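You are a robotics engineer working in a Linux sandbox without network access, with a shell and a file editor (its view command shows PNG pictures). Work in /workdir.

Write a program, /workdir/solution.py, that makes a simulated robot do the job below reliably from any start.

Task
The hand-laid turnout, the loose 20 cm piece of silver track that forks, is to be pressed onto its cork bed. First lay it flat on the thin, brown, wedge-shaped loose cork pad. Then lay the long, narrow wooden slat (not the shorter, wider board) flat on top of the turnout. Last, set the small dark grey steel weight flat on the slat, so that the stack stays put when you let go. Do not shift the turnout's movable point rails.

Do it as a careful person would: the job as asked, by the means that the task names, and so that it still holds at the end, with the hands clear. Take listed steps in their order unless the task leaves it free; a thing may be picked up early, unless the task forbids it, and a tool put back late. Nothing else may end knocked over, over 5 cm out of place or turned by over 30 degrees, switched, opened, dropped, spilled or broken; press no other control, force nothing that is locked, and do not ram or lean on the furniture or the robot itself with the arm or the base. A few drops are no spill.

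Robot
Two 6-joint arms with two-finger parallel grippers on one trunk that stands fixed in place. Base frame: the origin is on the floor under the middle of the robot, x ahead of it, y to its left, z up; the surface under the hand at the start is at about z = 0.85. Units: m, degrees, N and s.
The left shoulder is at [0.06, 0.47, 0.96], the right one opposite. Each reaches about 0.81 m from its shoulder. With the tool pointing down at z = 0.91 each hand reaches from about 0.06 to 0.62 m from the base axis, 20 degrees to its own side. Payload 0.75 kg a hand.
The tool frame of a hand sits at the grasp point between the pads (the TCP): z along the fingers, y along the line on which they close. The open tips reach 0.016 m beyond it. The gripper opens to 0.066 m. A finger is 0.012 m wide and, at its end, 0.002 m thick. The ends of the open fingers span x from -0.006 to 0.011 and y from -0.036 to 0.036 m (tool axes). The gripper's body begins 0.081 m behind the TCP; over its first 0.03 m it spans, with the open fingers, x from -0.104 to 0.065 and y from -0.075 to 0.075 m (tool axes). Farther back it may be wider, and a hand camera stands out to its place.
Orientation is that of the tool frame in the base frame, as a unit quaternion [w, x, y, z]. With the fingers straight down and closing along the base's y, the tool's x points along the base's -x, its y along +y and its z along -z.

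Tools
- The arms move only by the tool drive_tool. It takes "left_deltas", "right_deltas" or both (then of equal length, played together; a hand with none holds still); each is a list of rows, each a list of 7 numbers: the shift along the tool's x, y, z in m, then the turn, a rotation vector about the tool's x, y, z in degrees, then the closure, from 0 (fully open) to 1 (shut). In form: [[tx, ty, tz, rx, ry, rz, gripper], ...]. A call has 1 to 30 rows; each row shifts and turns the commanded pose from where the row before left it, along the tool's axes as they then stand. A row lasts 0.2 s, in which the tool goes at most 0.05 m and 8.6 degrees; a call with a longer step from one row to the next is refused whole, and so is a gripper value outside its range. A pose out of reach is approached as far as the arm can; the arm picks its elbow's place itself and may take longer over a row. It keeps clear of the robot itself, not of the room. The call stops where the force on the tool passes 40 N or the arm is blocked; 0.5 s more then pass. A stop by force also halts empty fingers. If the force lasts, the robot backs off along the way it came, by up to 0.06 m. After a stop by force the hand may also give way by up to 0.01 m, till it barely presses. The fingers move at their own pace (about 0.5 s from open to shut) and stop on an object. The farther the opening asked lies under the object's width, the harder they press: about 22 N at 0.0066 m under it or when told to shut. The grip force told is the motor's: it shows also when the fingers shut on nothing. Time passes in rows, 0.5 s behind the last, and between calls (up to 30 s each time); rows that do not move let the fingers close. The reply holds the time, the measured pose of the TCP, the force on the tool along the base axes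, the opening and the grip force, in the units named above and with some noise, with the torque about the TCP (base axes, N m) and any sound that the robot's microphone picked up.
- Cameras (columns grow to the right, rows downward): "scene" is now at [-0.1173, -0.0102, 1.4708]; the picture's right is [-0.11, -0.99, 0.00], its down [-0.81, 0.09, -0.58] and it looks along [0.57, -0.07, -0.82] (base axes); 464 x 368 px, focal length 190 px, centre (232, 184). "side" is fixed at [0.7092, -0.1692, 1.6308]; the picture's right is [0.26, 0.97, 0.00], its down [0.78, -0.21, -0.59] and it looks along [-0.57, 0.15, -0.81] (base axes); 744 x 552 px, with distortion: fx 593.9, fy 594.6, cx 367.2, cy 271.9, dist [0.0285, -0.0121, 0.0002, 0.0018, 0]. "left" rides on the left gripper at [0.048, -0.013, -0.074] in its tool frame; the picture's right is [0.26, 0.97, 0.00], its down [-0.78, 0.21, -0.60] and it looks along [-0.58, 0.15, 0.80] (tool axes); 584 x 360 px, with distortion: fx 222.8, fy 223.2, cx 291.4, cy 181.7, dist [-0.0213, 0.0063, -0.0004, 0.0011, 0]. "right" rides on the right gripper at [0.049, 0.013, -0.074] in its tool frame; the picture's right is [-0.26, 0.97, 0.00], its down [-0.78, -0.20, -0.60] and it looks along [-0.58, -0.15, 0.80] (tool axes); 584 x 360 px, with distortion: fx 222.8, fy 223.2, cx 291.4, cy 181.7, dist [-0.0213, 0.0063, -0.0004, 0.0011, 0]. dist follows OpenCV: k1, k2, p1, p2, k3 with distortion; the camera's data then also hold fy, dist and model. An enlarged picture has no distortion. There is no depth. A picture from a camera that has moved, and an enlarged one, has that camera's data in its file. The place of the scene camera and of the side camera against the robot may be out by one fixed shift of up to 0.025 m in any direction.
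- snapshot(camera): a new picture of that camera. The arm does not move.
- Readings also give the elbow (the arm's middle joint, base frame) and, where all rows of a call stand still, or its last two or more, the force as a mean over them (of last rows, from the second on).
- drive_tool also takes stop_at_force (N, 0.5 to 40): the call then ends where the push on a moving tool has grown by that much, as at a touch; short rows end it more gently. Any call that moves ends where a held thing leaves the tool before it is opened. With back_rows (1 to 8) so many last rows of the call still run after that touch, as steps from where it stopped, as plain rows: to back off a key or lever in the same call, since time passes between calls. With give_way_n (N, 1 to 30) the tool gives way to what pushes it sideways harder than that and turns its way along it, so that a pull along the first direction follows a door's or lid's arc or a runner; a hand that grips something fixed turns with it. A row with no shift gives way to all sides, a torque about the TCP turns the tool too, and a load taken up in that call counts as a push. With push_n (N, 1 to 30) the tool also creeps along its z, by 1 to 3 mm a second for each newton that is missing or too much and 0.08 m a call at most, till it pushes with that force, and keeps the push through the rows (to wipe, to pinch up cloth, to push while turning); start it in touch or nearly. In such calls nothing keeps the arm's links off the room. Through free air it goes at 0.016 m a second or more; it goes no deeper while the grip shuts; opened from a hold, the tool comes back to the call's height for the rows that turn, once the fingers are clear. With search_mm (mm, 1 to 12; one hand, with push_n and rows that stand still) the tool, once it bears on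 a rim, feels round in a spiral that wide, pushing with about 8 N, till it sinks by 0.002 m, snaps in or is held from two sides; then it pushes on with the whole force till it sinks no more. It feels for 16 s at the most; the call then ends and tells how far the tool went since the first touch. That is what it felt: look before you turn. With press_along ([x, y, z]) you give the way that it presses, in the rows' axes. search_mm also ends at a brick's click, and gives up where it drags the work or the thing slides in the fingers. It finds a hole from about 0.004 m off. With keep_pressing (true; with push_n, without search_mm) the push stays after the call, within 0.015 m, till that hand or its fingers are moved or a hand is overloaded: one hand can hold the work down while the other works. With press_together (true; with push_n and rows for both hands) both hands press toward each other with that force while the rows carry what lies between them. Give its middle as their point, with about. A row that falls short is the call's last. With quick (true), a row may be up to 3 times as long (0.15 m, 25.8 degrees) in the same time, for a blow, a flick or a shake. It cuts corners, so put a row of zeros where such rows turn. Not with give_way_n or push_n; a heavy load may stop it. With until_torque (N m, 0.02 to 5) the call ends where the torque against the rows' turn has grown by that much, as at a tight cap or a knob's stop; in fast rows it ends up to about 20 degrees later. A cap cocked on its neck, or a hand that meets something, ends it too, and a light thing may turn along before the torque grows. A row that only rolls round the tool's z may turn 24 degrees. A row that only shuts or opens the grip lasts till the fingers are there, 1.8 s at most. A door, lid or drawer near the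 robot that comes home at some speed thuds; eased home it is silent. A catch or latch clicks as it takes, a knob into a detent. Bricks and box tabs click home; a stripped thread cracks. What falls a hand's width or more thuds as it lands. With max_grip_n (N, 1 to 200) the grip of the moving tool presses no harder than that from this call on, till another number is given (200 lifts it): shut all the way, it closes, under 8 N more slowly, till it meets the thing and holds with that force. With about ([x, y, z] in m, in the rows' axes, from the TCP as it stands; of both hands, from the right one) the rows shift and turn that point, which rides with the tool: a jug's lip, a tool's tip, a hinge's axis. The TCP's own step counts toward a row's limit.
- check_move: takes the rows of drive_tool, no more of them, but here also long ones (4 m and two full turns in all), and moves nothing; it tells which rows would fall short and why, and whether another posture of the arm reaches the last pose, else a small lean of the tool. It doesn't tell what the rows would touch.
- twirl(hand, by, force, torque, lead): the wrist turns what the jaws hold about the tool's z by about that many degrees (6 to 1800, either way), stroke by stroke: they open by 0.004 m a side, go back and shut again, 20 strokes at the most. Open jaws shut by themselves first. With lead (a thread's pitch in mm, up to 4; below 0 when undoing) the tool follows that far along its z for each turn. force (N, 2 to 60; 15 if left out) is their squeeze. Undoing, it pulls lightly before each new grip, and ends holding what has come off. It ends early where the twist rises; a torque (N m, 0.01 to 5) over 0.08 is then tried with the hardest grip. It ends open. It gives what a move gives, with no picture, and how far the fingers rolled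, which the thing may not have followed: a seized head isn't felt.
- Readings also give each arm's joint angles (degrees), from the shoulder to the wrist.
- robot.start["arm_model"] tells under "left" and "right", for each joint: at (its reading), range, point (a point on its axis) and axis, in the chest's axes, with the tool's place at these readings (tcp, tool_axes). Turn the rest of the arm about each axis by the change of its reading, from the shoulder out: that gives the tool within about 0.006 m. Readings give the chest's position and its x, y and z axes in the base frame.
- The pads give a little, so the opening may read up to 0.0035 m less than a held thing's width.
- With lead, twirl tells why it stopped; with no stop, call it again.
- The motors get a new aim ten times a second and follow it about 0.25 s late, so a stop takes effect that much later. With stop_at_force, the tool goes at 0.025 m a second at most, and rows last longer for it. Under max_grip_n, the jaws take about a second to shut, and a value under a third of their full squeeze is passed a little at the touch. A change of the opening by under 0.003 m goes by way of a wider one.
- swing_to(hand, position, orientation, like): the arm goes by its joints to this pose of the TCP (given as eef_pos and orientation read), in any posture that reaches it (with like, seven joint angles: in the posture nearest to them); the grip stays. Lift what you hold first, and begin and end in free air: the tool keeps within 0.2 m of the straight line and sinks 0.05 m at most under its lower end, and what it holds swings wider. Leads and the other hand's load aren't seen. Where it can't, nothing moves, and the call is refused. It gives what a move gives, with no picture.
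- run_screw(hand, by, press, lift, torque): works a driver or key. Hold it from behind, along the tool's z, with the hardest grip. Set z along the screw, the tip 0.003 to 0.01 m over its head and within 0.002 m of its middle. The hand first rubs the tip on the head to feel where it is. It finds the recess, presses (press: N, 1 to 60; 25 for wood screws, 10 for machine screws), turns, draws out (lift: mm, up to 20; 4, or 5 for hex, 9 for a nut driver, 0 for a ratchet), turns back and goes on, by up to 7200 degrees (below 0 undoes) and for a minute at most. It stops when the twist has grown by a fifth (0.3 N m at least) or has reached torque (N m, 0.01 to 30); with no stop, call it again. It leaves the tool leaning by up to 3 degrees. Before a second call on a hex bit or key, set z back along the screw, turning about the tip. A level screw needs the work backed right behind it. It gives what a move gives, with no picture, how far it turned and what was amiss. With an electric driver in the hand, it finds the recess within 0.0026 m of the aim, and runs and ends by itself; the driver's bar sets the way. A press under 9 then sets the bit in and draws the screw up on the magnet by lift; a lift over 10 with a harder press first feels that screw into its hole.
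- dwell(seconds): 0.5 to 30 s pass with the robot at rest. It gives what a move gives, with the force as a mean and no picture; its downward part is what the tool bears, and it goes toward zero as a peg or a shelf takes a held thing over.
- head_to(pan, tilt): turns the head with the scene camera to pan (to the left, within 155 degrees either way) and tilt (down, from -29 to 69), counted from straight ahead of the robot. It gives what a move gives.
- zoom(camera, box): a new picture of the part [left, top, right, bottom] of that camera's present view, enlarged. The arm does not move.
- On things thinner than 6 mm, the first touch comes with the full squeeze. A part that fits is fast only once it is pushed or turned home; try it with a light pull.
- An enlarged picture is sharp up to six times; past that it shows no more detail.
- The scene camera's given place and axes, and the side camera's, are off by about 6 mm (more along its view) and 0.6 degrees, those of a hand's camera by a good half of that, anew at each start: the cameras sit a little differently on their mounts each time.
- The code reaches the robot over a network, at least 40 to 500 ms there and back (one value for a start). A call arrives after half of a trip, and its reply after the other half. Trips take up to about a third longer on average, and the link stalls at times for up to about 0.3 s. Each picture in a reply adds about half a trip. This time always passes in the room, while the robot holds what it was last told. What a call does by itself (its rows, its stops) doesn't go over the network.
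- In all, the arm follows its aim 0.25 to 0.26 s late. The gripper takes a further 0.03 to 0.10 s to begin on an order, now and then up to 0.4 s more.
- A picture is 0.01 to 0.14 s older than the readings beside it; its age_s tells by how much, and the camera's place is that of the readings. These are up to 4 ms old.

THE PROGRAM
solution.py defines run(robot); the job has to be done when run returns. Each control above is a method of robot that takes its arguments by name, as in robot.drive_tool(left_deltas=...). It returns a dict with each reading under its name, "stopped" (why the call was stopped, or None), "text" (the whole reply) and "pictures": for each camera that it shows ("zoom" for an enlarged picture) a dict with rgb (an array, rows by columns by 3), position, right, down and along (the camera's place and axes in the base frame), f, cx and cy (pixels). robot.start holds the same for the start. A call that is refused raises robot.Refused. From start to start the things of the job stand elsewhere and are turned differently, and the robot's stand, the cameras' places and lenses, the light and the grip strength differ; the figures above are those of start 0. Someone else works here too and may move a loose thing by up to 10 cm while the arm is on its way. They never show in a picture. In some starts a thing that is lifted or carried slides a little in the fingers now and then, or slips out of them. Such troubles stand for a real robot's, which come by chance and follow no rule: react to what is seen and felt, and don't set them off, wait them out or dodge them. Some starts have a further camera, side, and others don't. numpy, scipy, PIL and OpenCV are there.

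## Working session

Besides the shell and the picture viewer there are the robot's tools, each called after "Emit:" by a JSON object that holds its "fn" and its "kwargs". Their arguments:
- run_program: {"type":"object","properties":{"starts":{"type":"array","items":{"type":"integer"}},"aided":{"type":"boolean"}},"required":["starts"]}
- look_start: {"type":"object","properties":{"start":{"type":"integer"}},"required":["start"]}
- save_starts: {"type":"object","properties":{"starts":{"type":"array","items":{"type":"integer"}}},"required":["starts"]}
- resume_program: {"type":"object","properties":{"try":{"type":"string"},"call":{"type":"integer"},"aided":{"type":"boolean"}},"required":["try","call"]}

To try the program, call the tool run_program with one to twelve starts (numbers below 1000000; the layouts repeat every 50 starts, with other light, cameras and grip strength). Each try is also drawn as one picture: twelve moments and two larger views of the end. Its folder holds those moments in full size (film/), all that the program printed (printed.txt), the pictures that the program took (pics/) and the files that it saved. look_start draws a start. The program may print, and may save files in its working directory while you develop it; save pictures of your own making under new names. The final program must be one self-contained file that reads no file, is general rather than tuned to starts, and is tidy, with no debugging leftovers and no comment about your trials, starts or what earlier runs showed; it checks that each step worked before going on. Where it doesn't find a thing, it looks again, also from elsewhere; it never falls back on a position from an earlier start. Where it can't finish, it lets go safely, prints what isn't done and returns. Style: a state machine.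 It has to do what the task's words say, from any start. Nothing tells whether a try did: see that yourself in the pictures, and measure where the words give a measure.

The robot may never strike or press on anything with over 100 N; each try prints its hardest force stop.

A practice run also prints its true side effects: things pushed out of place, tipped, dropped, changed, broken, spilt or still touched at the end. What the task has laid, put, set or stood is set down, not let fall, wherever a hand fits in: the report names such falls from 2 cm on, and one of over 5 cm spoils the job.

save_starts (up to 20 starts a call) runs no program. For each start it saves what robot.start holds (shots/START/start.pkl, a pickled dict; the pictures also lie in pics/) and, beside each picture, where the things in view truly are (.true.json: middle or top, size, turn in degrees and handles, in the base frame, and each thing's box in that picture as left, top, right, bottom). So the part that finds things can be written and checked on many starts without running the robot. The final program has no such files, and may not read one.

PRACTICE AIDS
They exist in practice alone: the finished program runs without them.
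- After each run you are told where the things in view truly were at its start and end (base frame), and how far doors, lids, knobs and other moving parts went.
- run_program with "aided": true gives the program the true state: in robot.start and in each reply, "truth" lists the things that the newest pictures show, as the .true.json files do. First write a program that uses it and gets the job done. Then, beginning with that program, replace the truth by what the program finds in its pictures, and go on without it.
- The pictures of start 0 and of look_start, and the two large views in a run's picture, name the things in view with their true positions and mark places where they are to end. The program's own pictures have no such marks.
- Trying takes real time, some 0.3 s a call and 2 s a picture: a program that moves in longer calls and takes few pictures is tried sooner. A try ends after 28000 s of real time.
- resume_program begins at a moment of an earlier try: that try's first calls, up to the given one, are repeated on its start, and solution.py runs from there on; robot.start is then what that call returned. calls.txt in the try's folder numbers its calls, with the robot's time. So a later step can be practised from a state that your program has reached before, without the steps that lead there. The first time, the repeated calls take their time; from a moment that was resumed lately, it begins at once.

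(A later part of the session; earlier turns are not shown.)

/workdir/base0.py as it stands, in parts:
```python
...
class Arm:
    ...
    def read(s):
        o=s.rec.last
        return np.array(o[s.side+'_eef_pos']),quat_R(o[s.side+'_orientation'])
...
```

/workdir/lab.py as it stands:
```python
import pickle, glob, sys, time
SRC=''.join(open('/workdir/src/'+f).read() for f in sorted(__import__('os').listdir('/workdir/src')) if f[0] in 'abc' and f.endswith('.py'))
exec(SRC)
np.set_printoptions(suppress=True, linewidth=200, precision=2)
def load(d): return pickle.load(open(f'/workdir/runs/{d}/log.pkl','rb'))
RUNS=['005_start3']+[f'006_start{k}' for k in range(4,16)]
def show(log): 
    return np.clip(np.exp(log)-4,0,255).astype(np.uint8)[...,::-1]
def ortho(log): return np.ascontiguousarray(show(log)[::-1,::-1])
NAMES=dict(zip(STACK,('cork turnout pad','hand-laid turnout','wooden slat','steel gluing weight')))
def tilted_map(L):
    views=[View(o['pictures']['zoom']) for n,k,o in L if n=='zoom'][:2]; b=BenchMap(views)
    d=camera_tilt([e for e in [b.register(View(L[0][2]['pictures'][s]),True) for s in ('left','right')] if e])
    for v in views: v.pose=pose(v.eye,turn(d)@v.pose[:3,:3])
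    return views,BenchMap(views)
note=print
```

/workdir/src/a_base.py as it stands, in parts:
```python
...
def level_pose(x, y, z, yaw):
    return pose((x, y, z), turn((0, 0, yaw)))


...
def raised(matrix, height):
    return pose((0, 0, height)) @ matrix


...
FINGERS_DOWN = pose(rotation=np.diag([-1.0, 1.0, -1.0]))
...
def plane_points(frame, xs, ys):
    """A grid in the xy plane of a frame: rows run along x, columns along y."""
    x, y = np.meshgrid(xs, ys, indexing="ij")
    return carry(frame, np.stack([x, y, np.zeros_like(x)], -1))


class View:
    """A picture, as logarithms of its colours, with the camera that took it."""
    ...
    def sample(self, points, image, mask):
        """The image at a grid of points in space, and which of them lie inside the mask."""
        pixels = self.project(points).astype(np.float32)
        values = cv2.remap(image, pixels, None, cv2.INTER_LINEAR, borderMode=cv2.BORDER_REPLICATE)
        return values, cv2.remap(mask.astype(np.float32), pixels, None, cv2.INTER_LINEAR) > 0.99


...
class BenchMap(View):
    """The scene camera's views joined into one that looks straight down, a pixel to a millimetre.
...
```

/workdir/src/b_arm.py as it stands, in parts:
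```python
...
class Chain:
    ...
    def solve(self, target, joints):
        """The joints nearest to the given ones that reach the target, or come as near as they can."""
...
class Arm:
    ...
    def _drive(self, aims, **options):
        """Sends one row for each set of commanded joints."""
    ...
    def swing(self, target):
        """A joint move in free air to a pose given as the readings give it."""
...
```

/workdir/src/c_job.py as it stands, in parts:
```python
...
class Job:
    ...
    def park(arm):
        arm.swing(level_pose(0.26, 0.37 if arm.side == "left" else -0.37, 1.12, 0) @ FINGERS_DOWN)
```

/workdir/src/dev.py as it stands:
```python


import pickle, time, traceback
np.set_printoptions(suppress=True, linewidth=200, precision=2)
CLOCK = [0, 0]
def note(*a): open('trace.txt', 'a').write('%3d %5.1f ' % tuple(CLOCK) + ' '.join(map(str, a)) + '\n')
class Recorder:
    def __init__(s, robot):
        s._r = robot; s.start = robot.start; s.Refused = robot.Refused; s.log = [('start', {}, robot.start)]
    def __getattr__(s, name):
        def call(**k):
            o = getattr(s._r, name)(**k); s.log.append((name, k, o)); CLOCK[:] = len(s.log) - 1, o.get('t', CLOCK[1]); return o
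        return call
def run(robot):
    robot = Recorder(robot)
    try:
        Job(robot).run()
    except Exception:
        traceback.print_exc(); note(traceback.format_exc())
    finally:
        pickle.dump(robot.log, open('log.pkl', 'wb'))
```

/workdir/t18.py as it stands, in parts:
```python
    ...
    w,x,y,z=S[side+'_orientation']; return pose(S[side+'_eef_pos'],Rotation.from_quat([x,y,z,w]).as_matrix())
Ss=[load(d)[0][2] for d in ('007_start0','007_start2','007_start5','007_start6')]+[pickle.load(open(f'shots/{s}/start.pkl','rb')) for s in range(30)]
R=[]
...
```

Emit:
{"fn": "run_program", "kwargs": {"starts": [2,105,52]}}

```text
start 2: the program ran to its end; ended at 249 s after 171 calls; force stops 0; side effects: none; picture: runs/010_start2/film.png
truly, at the start (base frame, m): hand-laid turnout middle [0.359, -0.06, 0.851], turned -90.0 degrees; cork turnout pad middle [0.307, -0.247, 0.851], turned -102.0 degrees; wooden slat middle [0.454, 0.108, 0.852], turned -75.0 degrees; steel gluing weight middle [0.369, 0.104, 0.86], turned 73.0 degrees; point blades middle [0.326, -0.052, 0.852], turned to 0.0 degrees (shut 0.0, open 1.0); throw bar middle [0.273, -0.048, 0.851], slid to 0.0 (shut 0.0, open 0.002); basswood tie board middle [0.522, -0.38, 0.851], turned -90.0 degrees; sanding block middle [0.535, 0.275, 0.865], turned -86.0 degrees; dried glue flake middle [0.626, -0.116, 0.85], turned -90.0 degrees; tie stub middle [0.585, 0.074, 0.851], turned -40.0 degrees; needle file middle [0.629, -0.088, 0.851], turned -55.0 degrees; glue spreader middle [0.61, 0.08, 0.852], turned -90.0 degrees; scrap of sandpaper middle [0.62, 0.026, 0.852]; art brush middle [0.39, -0.535, 0.855], turned -2.0 degrees; track cleaning block middle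 [0.615, 0.28, 0.859], turned -82.0 degrees; black plastic chip middle [0.727, -0.098, 0.851], turned -90.0 degrees
truly, at the end (base frame, m): hand-laid turnout middle [0.359, -0.06, 0.851], turned -90.0 degrees; cork turnout pad middle [0.307, -0.247, 0.851], turned -102.0 degrees; wooden slat middle [0.454, 0.108, 0.852], turned -75.0 degrees; steel gluing weight middle [0.369, 0.104, 0.86], turned 73.0 degrees; point blades middle [0.326, -0.052, 0.852], turned to 0.0 degrees (shut 0.0, open 1.0); throw bar middle [0.273, -0.048, 0.851], slid to 0.0 (shut 0.0, open 0.002); dried glue flake middle [0.626, -0.116, 0.85], turned -90.0 degrees; needle file middle [0.629, -0.088, 0.851], turned -55.0 degrees; scrap of sandpaper middle [0.62, 0.026, 0.852]; tie stub middle [0.585, 0.074, 0.851], turned -40.0 degrees; basswood tie board middle [0.522, -0.38, 0.851], turned -90.0 degrees; glue spreader middle [0.61, 0.08, 0.852], turned -90.0 degrees; white styrene chip middle [0.712, -0.053, 0.851], turned -90.0 degrees; black plastic chip middle [0.727, -0.098, 0.851], turned -90.0 degrees; yellow foam shim middle [0.721, -0.041, 0.851], turned -90.0 degrees; bent tie offcut middle [0.739, -0.078, 0.851], turned -90.0 degrees
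truly, parts that move: point blades turns from 0 (shut) to 1 (open) degrees: 0 at the start, 0 to 0 on the way, 0 at the end; throw bar slides from 0 (shut) to 2 (open) mm: 0 at the start, 0 to 0 on the way, 0 at the end; nippers handle turns from 0 (shut) to 56 (open) degrees: -0 at the start, -0 to -0 on the way, -0 at the end
0.31 down 0.5x4 mean [0.14 0.12 0.13] std [0.02 0.07 0.11 0.03 0.09 0.03]
0.31 down 1.0x2 mean [0.54 0.03 0.14] std [0.03 0.15 0.23 0.05 0.16 0.04]
0.31 down 1.0x6 mean [0.31 0.1  0.09] std [0.03 0.28 0.17 0.05 0.11 0.04]
0.31 down 1.5x1 mean [ 1.23 -0.07  0.12] std [0.01 0.12 0.13 0.02 0.08 0.02]
0.31 down 3.0x1 mean [0.87 0.03 0.09] std [0.03 0.28 0.18 0.05 0.09 0.04]
0.31 down 3.0x3 mean [0.53 0.13 0.12] std [0.02 0.33 0.16 0.03 0.04 0.02]
0.31 down 0.3x10 mean [0.88 0.21 0.05] std [0.02 0.29 0.14 0.05 0.17 0.03]
0.31 down 10.0x2 mean [0.34 0.09 0.13] std [0.01 0.2  0.01 0.02 0.04 0.01]
0.31 up 1.0x4 mean [ 2.44  0.87 -0.33] std [0.02 0.06 0.15 0.03 0.1  0.02]
0.31 up 3.0x2 mean [ 2.27  1.02 -0.3 ] std [0.02 0.13 0.09 0.04 0.06 0.06]
0.42 down 0.5x4 mean [ 0.1   0.37 -0.05] std [0.05 0.07 0.18 0.03 0.12 0.05]
0.42 down 1.0x2 mean [0.51 0.19 0.01] std [0.02 0.13 0.15 0.04 0.1  0.02]
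0.42 down 1.0x6 mean [ 0.38 -0.05  0.16] std [0.02 0.17 0.13 0.04 0.14 0.02]
0.42 down 1.5x1 mean [ 1.58  0.23 -0.05] std [0.02 0.13 0.17 0.04 0.12 0.05]
0.42 down 3.0x1 mean [ 1.19  0.15 -0.02] std [0.01 0.3  0.23 0.03 0.19 0.02]
0.42 down 3.0x3 mean [ 0.8  -0.07  0.18] std [0.01 0.45 0.24 0.04 0.12 0.02]
0.42 down 0.3x10 mean [ 1.05  0.28 -0.02] std [0.02 0.27 0.09 0.04 0.13 0.05]
0.42 down 10.0x2 mean [0.45 0.01 0.1 ] std [0.01 0.34 0.1  0.   0.   0.01]
0.42 up 1.0x4 mean [ 2.3   0.95 -0.44] std [0.02 0.06 0.28 0.04 0.17 0.05]
0.42 up 3.0x2 mean [ 2.14  0.7  -0.25] std [0.02 0.05 0.11 0.04 0.1  0.03]

start 105: the program ran to its end; ended at 245 s after 171 calls; force stops 0; side effects: none; picture: runs/010_start105/film.png
truly, at the start (base frame, m): hand-laid turnout middle [0.359, -0.06, 0.851], turned -90.0 degrees; cork turnout pad middle [0.366, -0.191, 0.851], turned -11.0 degrees; wooden slat middle [0.395, 0.201, 0.852], turned 123.0 degrees; steel gluing weight middle [0.288, 0.06, 0.86], turned 4.0 degrees; point blades middle [0.326, -0.052, 0.852], turned to 0.0 degrees (shut 0.0, open 1.0); tie stub middle [0.585, 0.074, 0.851], turned -40.0 degrees; sanding block middle [0.535, 0.275, 0.865], turned -86.0 degrees; glue spreader middle [0.61, 0.08, 0.852], turned -90.0 degrees; scrap of sandpaper middle [0.62, 0.026, 0.852]; needle file middle [0.629, -0.088, 0.851], turned -55.0 degrees; track cleaning block middle [0.615, 0.28, 0.859], turned -82.0 degrees; basswood tie board middle [0.522, -0.38, 0.851], turned -90.0 degrees; spool of solder middle [0.598, 0.38, 0.866], turned -90.0 degrees; nippers handle middle [0.724, 0.12, 0.857], turned to -0.0 degrees (shut 0.0, open 56.0); black plastic chip middle [0.727, -0.098, 0.851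], turned -90.0 degrees; yellow foam shim middle [0.721, -0.041, 0.851], turned -90.0 degrees
truly, at the end (base frame, m): hand-laid turnout middle [0.359, -0.06, 0.851], turned -90.0 degrees; cork turnout pad middle [0.366, -0.191, 0.851], turned -11.0 degrees; wooden slat middle [0.395, 0.201, 0.852], turned 123.0 degrees; steel gluing weight middle [0.288, 0.06, 0.86], turned 4.0 degrees; point blades middle [0.326, -0.052, 0.852], turned to 0.0 degrees (shut 0.0, open 1.0); needle file middle [0.629, -0.088, 0.851], turned -55.0 degrees; scrap of sandpaper middle [0.62, 0.026, 0.852]; tie stub middle [0.585, 0.074, 0.851], turned -40.0 degrees; basswood tie board middle [0.522, -0.38, 0.851], turned -90.0 degrees; glue spreader middle [0.61, 0.08, 0.852], turned -90.0 degrees; white styrene chip middle [0.712, -0.053, 0.851], turned -90.0 degrees; black plastic chip middle [0.727, -0.098, 0.851], turned -90.0 degrees; yellow foam shim middle [0.721, -0.041, 0.851], turned -90.0 degrees; bent tie offcut middle [0.739, -0.078, 0.851], turned -90.0 degrees; sanding block middle [0.535, 0.275, 0.865], turned -86.0 degrees; pencil middle [0.515, 0.5, 0.854], turned -87.0 degrees
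truly, parts that move: point blades turns from 0 (shut) to 1 (open) degrees: 0 at the start, 0 to 0 on the way, 0 at the end; nippers handle turns from 0 (shut) to 56 (open) degrees: -0 at the start, -0 to -0 on the way, -0 at the end
0.31 down 0.5x4 mean [ 0.24 -0.03  0.17] std [0.02 0.07 0.15 0.03 0.08 0.06]
0.31 down 1.0x2 mean [0.55 0.   0.13] std [0.02 0.18 0.06 0.02 0.07 0.03]
0.31 down 1.0x6 mean [ 0.35 -0.03  0.19] std [0.02 0.2  0.13 0.03 0.11 0.03]
0.31 down 1.5x1 mean [1.06 0.1  0.1 ] std [0.02 0.13 0.1  0.04 0.08 0.03]
0.31 down 3.0x1 mean [0.75 0.05 0.14] std [0.02 0.3  0.11 0.04 0.07 0.03]
0.31 down 3.0x3 mean [ 0.49 -0.02  0.18] std [0.03 0.36 0.2  0.03 0.13 0.03]
0.31 down 0.3x10 mean [0.79 0.02 0.17] std [0.03 0.3  0.07 0.06 0.07 0.04]
0.31 down 10.0x2 mean [ 0.41 -0.31  0.34] std [0.02 0.06 0.15 0.02 0.13 0.03]
0.31 up 1.0x4 mean [ 2.46  0.84 -0.34] std [0.01 0.04 0.06 0.03 0.06 0.01]
0.31 up 3.0x2 mean [ 2.25  1.07 -0.52] std [0.02 0.16 0.07 0.03 0.06 0.03]
0.42 down 0.5x4 mean [0.28 0.05 0.16] std [0.02 0.09 0.18 0.04 0.13 0.02]
0.42 down 1.0x2 mean [0.65 0.18 0.06] std [0.03 0.16 0.15 0.05 0.1  0.04]
0.42 down 1.0x6 mean [0.45 0.02 0.16] std [0.01 0.18 0.17 0.04 0.14 0.06]
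0.42 down 1.5x1 mean [ 1.54 -0.09  0.21] std [0.02 0.14 0.19 0.04 0.08 0.03]
0.42 down 3.0x1 mean [1.17 0.13 0.07] std [0.02 0.27 0.1  0.03 0.09 0.05]
0.42 down 3.0x3 mean [0.75 0.03 0.17] std [0.02 0.44 0.05 0.04 0.09 0.02]
0.42 down 0.3x10 mean [1.05 0.07 0.09] std [0.02 0.28 0.09 0.03 0.1  0.03]
0.42 down 10.0x2 mean [ 0.5  -0.02  0.16] std [0.   0.29 0.01 0.   0.04 0.  ]
0.42 up 1.0x4 mean [ 2.31  0.88 -0.39] std [0.02 0.08 0.22 0.03 0.14 0.04]
0.42 up 3.0x2 mean [ 2.13  0.96 -0.36] std [0.01 0.04 0.19 0.04 0.14 0.06]

start 52: the program ran to its end; ended at 284 s after 171 calls; force stops 0; side effects: none; picture: runs/010_start52/film.png
truly, at the start (base frame, m): hand-laid turnout middle [0.359, -0.06, 0.851], turned -90.0 degrees; cork turnout pad middle [0.307, -0.247, 0.851], turned -102.0 degrees; wooden slat middle [0.454, 0.108, 0.852], turned -75.0 degrees; steel gluing weight middle [0.369, 0.104, 0.86], turned 73.0 degrees; point blades middle [0.326, -0.052, 0.852], turned to 0.0 degrees (shut 0.0, open 1.0); throw bar middle [0.273, -0.048, 0.851], slid to 0.0 (shut 0.0, open 0.002); basswood tie board middle [0.522, -0.38, 0.851], turned -90.0 degrees; needle file middle [0.629, -0.088, 0.851], turned -55.0 degrees; art brush middle [0.39, -0.535, 0.855], turned -2.0 degrees; sanding block middle [0.535, 0.275, 0.865], turned -86.0 degrees; scrap of sandpaper middle [0.62, 0.026, 0.852]; glue spreader middle [0.61, 0.08, 0.852], turned -90.0 degrees; tie stain jar lid middle [0.39, -0.61, 0.895], turned -90.0 degrees; black plastic chip middle [0.727, -0.098, 0.851], turned -90.0 degrees; tie stain jar middle [0.39, -0.61, 0.874], turned -90.0 degrees; yellow foam shim middle [0.721, -0.041, 0.851], turned -90.0 degrees
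truly, at the end (base frame, m): hand-laid turnout middle [0.359, -0.06, 0.851], turned -90.0 degrees; cork turnout pad middle [0.307, -0.247, 0.851], turned -102.0 degrees; wooden slat middle [0.454, 0.108, 0.852], turned -75.0 degrees; steel gluing weight middle [0.369, 0.104, 0.86], turned 73.0 degrees; point blades middle [0.326, -0.052, 0.852], turned to 0.0 degrees (shut 0.0, open 1.0); throw bar middle [0.273, -0.048, 0.851], slid to 0.0 (shut 0.0, open 0.002); needle file middle [0.629, -0.088, 0.851], turned -55.0 degrees; scrap of sandpaper middle [0.62, 0.026, 0.852]; basswood tie board middle [0.522, -0.38, 0.851], turned -90.0 degrees; glue spreader middle [0.61, 0.08, 0.852], turned -90.0 degrees; white styrene chip middle [0.712, -0.053, 0.851], turned -90.0 degrees; black plastic chip middle [0.727, -0.098, 0.851], turned -90.0 degrees; yellow foam shim middle [0.721, -0.041, 0.851], turned -90.0 degrees; bent tie offcut middle [0.739, -0.078, 0.851], turned -90.0 degrees; sanding block middle [0.535, 0.275, 0.865], turned -86.0 degrees; pencil middle [0.515, 0.5, 0.854], turned -87.0 degrees
truly, parts that move: point blades turns from 0 (shut) to 1 (open) degrees: 0 at the start, 0 to 0 on the way, 0 at the end; throw bar slides from 0 (shut) to 2 (open) mm: 0 at the start, 0 to 0 on the way, 0 at the end; nippers handle turns from 0 (shut) to 56 (open) degrees: -0 at the start, -0 to -0 on the way, -0 at the end
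0.31 down 0.5x4 mean [0.11 0.16 0.03] std [0.02 0.09 0.13 0.03 0.07 0.04]
0.31 down 1.0x2 mean [0.54 0.04 0.06] std [0.02 0.14 0.16 0.05 0.12 0.03]
0.31 down 1.0x6 mean [0.3  0.07 0.04] std [0.02 0.21 0.08 0.04 0.09 0.04]
0.31 down 1.5x1 mean [ 1.13  0.21 -0.09] std [0.02 0.14 0.1  0.04 0.08 0.02]
0.31 down 3.0x1 mean [ 0.74  0.14 -0.01] std [0.01 0.32 0.14 0.02 0.11 0.01]
0.31 down 3.0x3 mean [ 0.45  0.33 -0.06] std [0.01 0.36 0.07 0.03 0.06 0.02]
0.31 down 0.3x10 mean [ 0.79  0.27 -0.1 ] std [0.02 0.28 0.14 0.04 0.09 0.03]
0.31 down 10.0x2 mean [ 0.35 -0.    0.01] std [0.   0.16 0.04 0.04 0.04 0.02]
0.31 up 1.0x4 mean [ 2.45  1.   -0.5 ] std [0.02 0.08 0.06 0.03 0.06 0.04]
0.31 up 3.0x2 mean [ 2.17  0.95 -0.44] std [0.02 0.17 0.17 0.04 0.11 0.06]
0.42 down 0.5x4 mean [0.21 0.12 0.1 ] std [0.04 0.04 0.13 0.03 0.1  0.03]
0.42 down 1.0x2 mean [ 0.46  0.32 -0.15] std [0.02 0.12 0.16 0.04 0.1  0.03]
0.42 down 1.0x6 mean [ 0.3   0.18 -0.03] std [0.02 0.19 0.2  0.04 0.15 0.02]
0.42 down 1.5x1 mean [ 1.56  0.38 -0.19] std [0.01 0.14 0.13 0.04 0.09 0.02]
0.42 down 3.0x1 mean [ 1.16  0.34 -0.13] std [0.01 0.28 0.12 0.04 0.1  0.02]
0.42 down 3.0x3 mean [ 0.71  0.21 -0.03] std [0.01 0.43 0.13 0.05 0.14 0.01]
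0.42 down 0.3x10 mean [ 1.    0.34 -0.08] std [0.01 0.26 0.08 0.04 0.08 0.02]
0.42 down 10.0x2 mean [ 0.53  0.1  -0.02] std [0.03 0.16 0.26 0.05 0.14 0.04]
0.42 up 1.0x4 mean [ 2.33  1.07 -0.55] std [0.02 0.03 0.06 0.04 0.05 0.04]
0.42 up 3.0x2 mean [ 2.09  1.04 -0.48] std [0.02 0.03 0.11 0.05 0.07 0.02]
```

```bash
cd /workdir && cat > src/x_ident.py <<'E'

class Exp(Job):
    def run(self):
        arm=self.arms[1]; self.park(self.arms[0])
        def lag(): return (arm.joints-arm.aim)[[1,2,4]]
        for xy in ((0.31,-0.06),(0.42,-0.12)):
            top=level_pose(*xy,0.99,0)@FINGERS_DOWN
            for prof in ([15]*5,[15]*4+[8,4,2,1],[15]*4+[5,3,2,2,1,1,1],[25]*3):
              for rep in range(2):
                arm.swing(top); z=0
                def go(dzs):
                    nonlocal z
                    aims=[]
                    for dz in dzs:
                        z-=dz/1000; aims.append(arm.chain.solve(raised(top,z),aims[-1] if aims else arm.aim))
                    arm._drive(aims+aims[-1:]); return lag()
                out=[go(prof)]
                for k in range(2): arm._drive([arm.aim]); out.append(lag())
                for k in range(3): out.append(go([1,1,1] if rep else [3]))
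                print(xy[0],len(prof),rep,*out)
Job=Exp
E
cat src/a_base.py src/a_shapes.py src/b_arm.py src/c_job.py src/dev.py src/x_ident.py > solution.py; python3 -c "import solution"
```

```text
(no output)
```

Emit:
{"fn": "run_program", "kwargs": {"starts": [2,105], "aided": true}}

```text
start 2: the program ran to its end; ended at 136 s after 113 calls; force stops 0; side effects: none; picture: runs/011_start2/film.png
truly, at the start (base frame, m): hand-laid turnout middle [0.359, -0.06, 0.851], turned -90.0 degrees; cork turnout pad middle [0.307, -0.247, 0.851], turned -102.0 degrees; wooden slat middle [0.454, 0.108, 0.852], turned -75.0 degrees; steel gluing weight middle [0.369, 0.104, 0.86], turned 73.0 degrees; point blades middle [0.326, -0.052, 0.852], turned to 0.0 degrees (shut 0.0, open 1.0); throw bar middle [0.273, -0.048, 0.851], slid to 0.0 (shut 0.0, open 0.002); basswood tie board middle [0.522, -0.38, 0.851], turned -90.0 degrees; sanding block middle [0.535, 0.275, 0.865], turned -86.0 degrees; dried glue flake middle [0.626, -0.116, 0.85], turned -90.0 degrees; tie stub middle [0.585, 0.074, 0.851], turned -40.0 degrees; needle file middle [0.629, -0.088, 0.851], turned -55.0 degrees; glue spreader middle [0.61, 0.08, 0.852], turned -90.0 degrees; scrap of sandpaper middle [0.62, 0.026, 0.852]; art brush middle [0.39, -0.535, 0.855], turned -2.0 degrees; track cleaning block middle [0.615, 0.28, 0.859], turned -82.0 degrees; black plastic chip middle [0.727, -0.098, 0.851], turned -90.0 degrees
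truly, at the end (base frame, m): hand-laid turnout middle [0.359, -0.06, 0.851], turned -90.0 degrees; cork turnout pad middle [0.307, -0.247, 0.851], turned -102.0 degrees; wooden slat middle [0.454, 0.108, 0.852], turned -75.0 degrees; steel gluing weight middle [0.369, 0.104, 0.86], turned 73.0 degrees; point blades middle [0.326, -0.052, 0.852], turned to 0.0 degrees (shut 0.0, open 1.0); throw bar middle [0.273, -0.048, 0.851], slid to 0.0 (shut 0.0, open 0.002); dried glue flake middle [0.626, -0.116, 0.85], turned -90.0 degrees; needle file middle [0.629, -0.088, 0.851], turned -55.0 degrees; scrap of sandpaper middle [0.62, 0.026, 0.852]; tie stub middle [0.585, 0.074, 0.851], turned -40.0 degrees; basswood tie board middle [0.522, -0.38, 0.851], turned -90.0 degrees; glue spreader middle [0.61, 0.08, 0.852], turned -90.0 degrees; white styrene chip middle [0.712, -0.053, 0.851], turned -90.0 degrees; black plastic chip middle [0.727, -0.098, 0.851], turned -90.0 degrees; yellow foam shim middle [0.721, -0.041, 0.851], turned -90.0 degrees; bent tie offcut middle [0.739, -0.078, 0.851], turned -90.0 degrees
truly, parts that move: point blades turns from 0 (shut) to 1 (open) degrees: 0 at the start, 0 to 0 on the way, 0 at the end; throw bar slides from 0 (shut) to 2 (open) mm: 0 at the start, 0 to 0 on the way, 0 at the end; nippers handle turns from 0 (shut) to 56 (open) degrees: -0 at the start, -0 to -0 on the way, -0 at the end
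0.31 5 0 [ 0.16 -0.09  0.34] [ 0.21 -0.06  0.33] [ 0.27 -0.12  0.41] [ 0.15 -0.01  0.27] [ 0.23 -0.14  0.32] [ 0.31 -0.15  0.26]
0.31 5 1 [-0.05  0.22  0.24] [0.04 0.33 0.2 ] [0.05 0.35 0.17] [-0.02  0.15  0.28] [ 0.18 -0.06  0.29] [ 0.16 -0.01  0.26]
0.31 8 0 [0.24 0.11 0.07] [0.28 0.1  0.1 ] [0.34 0.03 0.2 ] [ 0.35 -0.08  0.15] [ 0.37 -0.2   0.24] [ 0.4  -0.29  0.3 ]
0.31 8 1 [ 0.4  -0.29  0.46] [ 0.39 -0.22  0.39] [ 0.41 -0.2   0.36] [ 0.23 -0.23  0.47] [ 0.46 -0.4   0.67] [ 0.52 -0.4   0.54]
0.31 11 0 [ 0.28 -0.23  0.36] [ 0.32 -0.24  0.39] [ 0.3  -0.16  0.34] [ 0.28 -0.17  0.3 ] [0.18 0.08 0.21] [ 0.22 -0.1   0.3 ]
0.31 11 1 [ 0.2  -0.14  0.51] [ 0.21 -0.1   0.47] [ 0.26 -0.14  0.54] [ 0.2  -0.15  0.52] [ 0.26 -0.13  0.44] [ 0.28 -0.23  0.52]
0.31 3 0 [ 0.47 -0.44  0.48] [ 0.46 -0.36  0.42] [ 0.48 -0.34  0.43] [ 0.48 -0.55  0.58] [ 0.34 -0.26  0.5 ] [ 0.43 -0.47  0.56]
0.31 3 1 [ 0.26 -0.27  0.42] [ 0.32 -0.16  0.41] [ 0.32 -0.11  0.36] [0.22 0.04 0.32] [0.19 0.07 0.16] [0.24 0.02 0.15]
0.42 5 0 [ 0.44 -0.37  0.41] [ 0.44 -0.31  0.35] [ 0.44 -0.26  0.31] [ 0.55 -0.57  0.51] [ 0.54 -0.48  0.42] [ 0.48 -0.38  0.46]
0.42 5 1 [0.65 0.63 0.18] [0.64 0.68 0.14] [0.63 0.71 0.11] [ 0.46  0.55 -0.04] [0.29 0.31 0.21] [ 0.31 -0.05  0.38]
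0.42 8 0 [ 0.67 -0.21  0.27] [ 0.73 -0.26  0.34] [ 0.71 -0.19  0.28] [ 0.57 -0.23  0.31] [ 0.42 -0.05  0.2 ] [ 0.43 -0.47  0.6 ]
0.42 8 1 [ 0.73 -0.32  0.4 ] [ 0.72 -0.23  0.33] [ 0.83 -0.39  0.53] [0.63 0.02 0.32] [0.54 0.03 0.4 ] [0.4  0.02 0.39]
0.42 11 0 [0.69 0.17 0.11] [0.8  0.05 0.29] [0.78 0.12 0.24] [0.61 0.18 0.11] [0.43 0.13 0.09] [ 0.4  -0.21  0.3 ]
0.42 11 1 [ 0.77 -0.01  0.37] [0.78 0.   0.35] [0.77 0.04 0.33] [ 0.66 -0.32  0.64] [ 0.43 -0.23  0.37] [0.27 0.19 0.11]
0.42 3 0 [ 0.67 -0.23  0.21] [ 0.67 -0.17  0.15] [ 0.71 -0.2   0.22] [ 0.67 -0.48  0.46] [ 0.53 -0.37  0.32] [ 0.49 -0.3   0.29]
0.42 3 1 [0.63 0.07 0.27] [0.63 0.12 0.22] [0.61 0.19 0.17] [ 0.49 -0.01  0.41] [ 0.45 -0.33  0.44] [ 0.44 -0.35  0.39]

start 105: the program ran to its end; ended at 134 s after 113 calls; force stops 0; side effects: none; picture: runs/011_start105/film.png
truly, at the start (base frame, m): hand-laid turnout middle [0.359, -0.06, 0.851], turned -90.0 degrees; cork turnout pad middle [0.366, -0.191, 0.851], turned -11.0 degrees; wooden slat middle [0.395, 0.201, 0.852], turned 123.0 degrees; steel gluing weight middle [0.288, 0.06, 0.86], turned 4.0 degrees; point blades middle [0.326, -0.052, 0.852], turned to 0.0 degrees (shut 0.0, open 1.0); tie stub middle [0.585, 0.074, 0.851], turned -40.0 degrees; sanding block middle [0.535, 0.275, 0.865], turned -86.0 degrees; glue spreader middle [0.61, 0.08, 0.852], turned -90.0 degrees; scrap of sandpaper middle [0.62, 0.026, 0.852]; needle file middle [0.629, -0.088, 0.851], turned -55.0 degrees; track cleaning block middle [0.615, 0.28, 0.859], turned -82.0 degrees; basswood tie board middle [0.522, -0.38, 0.851], turned -90.0 degrees; spool of solder middle [0.598, 0.38, 0.866], turned -90.0 degrees; nippers handle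 middle [0.724, 0.12, 0.857], turned to -0.0 degrees (shut 0.0, open 56.0); black plastic chip middle [0.727, -0.098, 0.851], turned -90.0 degrees; yellow foam shim middle [0.721, -0.041, 0.851], turned -90.0 degrees
truly, at the end (base frame, m): hand-laid turnout middle [0.359, -0.06, 0.851], turned -90.0 degrees; cork turnout pad middle [0.366, -0.191, 0.851], turned -11.0 degrees; wooden slat middle [0.395, 0.201, 0.852], turned 123.0 degrees; steel gluing weight middle [0.288, 0.06, 0.86], turned 4.0 degrees; point blades middle [0.326, -0.052, 0.852], turned to 0.0 degrees (shut 0.0, open 1.0); needle file middle [0.629, -0.088, 0.851], turned -55.0 degrees; scrap of sandpaper middle [0.62, 0.026, 0.852]; tie stub middle [0.585, 0.074, 0.851], turned -40.0 degrees; basswood tie board middle [0.522, -0.38, 0.851], turned -90.0 degrees; glue spreader middle [0.61, 0.08, 0.852], turned -90.0 degrees; white styrene chip middle [0.712, -0.053, 0.851], turned -90.0 degrees; black plastic chip middle [0.727, -0.098, 0.851], turned -90.0 degrees; yellow foam shim middle [0.721, -0.041, 0.851], turned -90.0 degrees; bent tie offcut middle [0.739, -0.078, 0.851], turned -90.0 degrees; sanding block middle [0.535, 0.275, 0.865], turned -86.0 degrees; pencil middle [0.515, 0.5, 0.854], turned -87.0 degrees
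truly, parts that move: point blades turns from 0 (shut) to 1 (open) degrees: 0 at the start, 0 to 0 on the way, 0 at the end; nippers handle turns from 0 (shut) to 56 (open) degrees: -0 at the start, -0 to -0 on the way, -0 at the end
0.31 5 0 [0.13 0.1  0.12] [0.12 0.18 0.06] [0.17 0.16 0.03] [ 0.22 -0.09  0.22] [0.12 0.11 0.13] [0.11 0.09 0.15]
0.31 5 1 [0.13 0.2  0.02] [ 0.12  0.28 -0.05] [0.2  0.18 0.13] [ 0.19 -0.02  0.18] [ 0.21 -0.06  0.2 ] [ 0.27 -0.1   0.18]
0.31 8 0 [ 0.14  0.22 -0.01] [0.2  0.18 0.07] [0.23 0.17 0.11] [0.16 0.02 0.18] [0.1  0.05 0.2 ] [0.25 0.02 0.24]
0.31 8 1 [ 0.22 -0.14  0.38] [ 0.22 -0.09  0.32] [0.19 0.02 0.24] [ 0.2  -0.08  0.33] [0.19 0.09 0.16] [0.28 0.08 0.1 ]
0.31 11 0 [ 0.45 -0.21  0.37] [ 0.44 -0.16  0.33] [ 0.44 -0.1   0.27] [ 0.32 -0.11  0.24] [ 0.38 -0.28  0.25] [ 0.27 -0.15  0.33]
0.31 11 1 [ 0.35 -0.16  0.27] [ 0.34 -0.12  0.22] [ 0.39 -0.13  0.25] [ 0.43 -0.4   0.42] [ 0.27 -0.22  0.39] [0.24 0.14 0.07]
0.31 3 0 [ 0.39 -0.21  0.17] [ 0.38 -0.16  0.13] [ 0.37 -0.08  0.06] [ 0.27  0.17 -0.08] [ 0.33 -0.15  0.18] [0.35 0.05 0.11]
0.31 3 1 [ 0.38 -0.3   0.37] [ 0.37 -0.22  0.3 ] [ 0.45 -0.33  0.33] [ 0.33 -0.43  0.55] [ 0.22 -0.08  0.22] [ 0.29 -0.16  0.23]
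0.42 5 0 [ 0.09  0.27 -0.03] [0.19 0.15 0.15] [0.17 0.22 0.09] [0.23 0.2  0.06] [ 0.26 -0.03  0.26] [0.17 0.07 0.23]
0.42 5 1 [0.45 0.13 0.15] [0.44 0.21 0.08] [0.42 0.28 0.03] [0.27 0.11 0.02] [ 0.24 -0.01  0.18] [0.24 0.09 0.08]
0.42 8 0 [ 0.38  0.33 -0.06] [ 0.39  0.35 -0.09] [ 0.37  0.42 -0.15] [ 0.28  0.57 -0.2 ] [ 0.17  0.44 -0.04] [ 0.1   0.36 -0.06]
0.42 8 1 [0.38 0.14 0.05] [ 0.36  0.21 -0.  ] [0.4  0.19 0.05] [ 0.32 -0.12  0.2 ] [0.16 0.1  0.14] [ 0.33 -0.01  0.17]
0.42 11 0 [ 0.44  0.22 -0.02] [ 0.44  0.28 -0.08] [0.5  0.22 0.01] [0.36 0.18 0.03] [ 0.2   0.39 -0.1 ] [ 0.13  0.39 -0.12]
0.42 11 1 [0.43 0.01 0.13] [0.41 0.09 0.06] [0.42 0.12 0.03] [ 0.34 -0.18  0.24] [0.29 0.08 0.2 ] [ 0.3  -0.02  0.13]
0.42 3 0 [ 0.33  0.82 -0.41] [ 0.29  0.91 -0.48] [ 0.35  0.86 -0.4 ] [ 0.15  0.63 -0.22] [ 0.14  0.43 -0.08] [ 0.1   0.33 -0.02]
0.42 3 1 [ 0.37 -0.17  0.2 ] [ 0.38 -0.09  0.11] [ 0.48 -0.05  0.05] [0.31 0.08 0.02] [0.29 0.03 0.16] [0.17 0.16 0.07]
```

```bash
cd /workdir && cat > t22.py <<'E'
exec(open('lab.py').read())
ims=[]
for d in ('007_start2','007_start0','007_start5'):
    L=load(d); Z=[i for i,(n,k,o) in enumerate(L) if n=='zoom'][1::2]
    for i in Z:
        T={t['name']:t for t in L[i][2]['truth']}
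        s=T.get('wooden slat'); p=T.get('cork turnout pad') or s
        if s and s['centre'][2]>0.855:
            b=BenchMap([View(L[j][2]['pictures']['zoom']) for j in (i-1,i)])
            fr=level_pose(*s['centre'][:2],0.86,s['yaw'])
            v,_=b.sample(plane_points(fr,np.arange(-.13,.13,.00033),np.arange(-.045,.045,.00033)),b.log,b.clear)
            im=np.ascontiguousarray(show(v).transpose(1,0,2)); cv2.putText(im,f'{d}:{i}',(5,18),0,.6,(0,0,255),2); ims.append(im)
ims=ims[:8]
while len(ims)%2: ims.append(ims[0]*0)
cv2.imwrite('v/s1.png',np.vstack([np.hstack(ims[i:i+2]) for i in range(0,len(ims),2)]))
E
python3 t22.py
```

```text
(no output)
```

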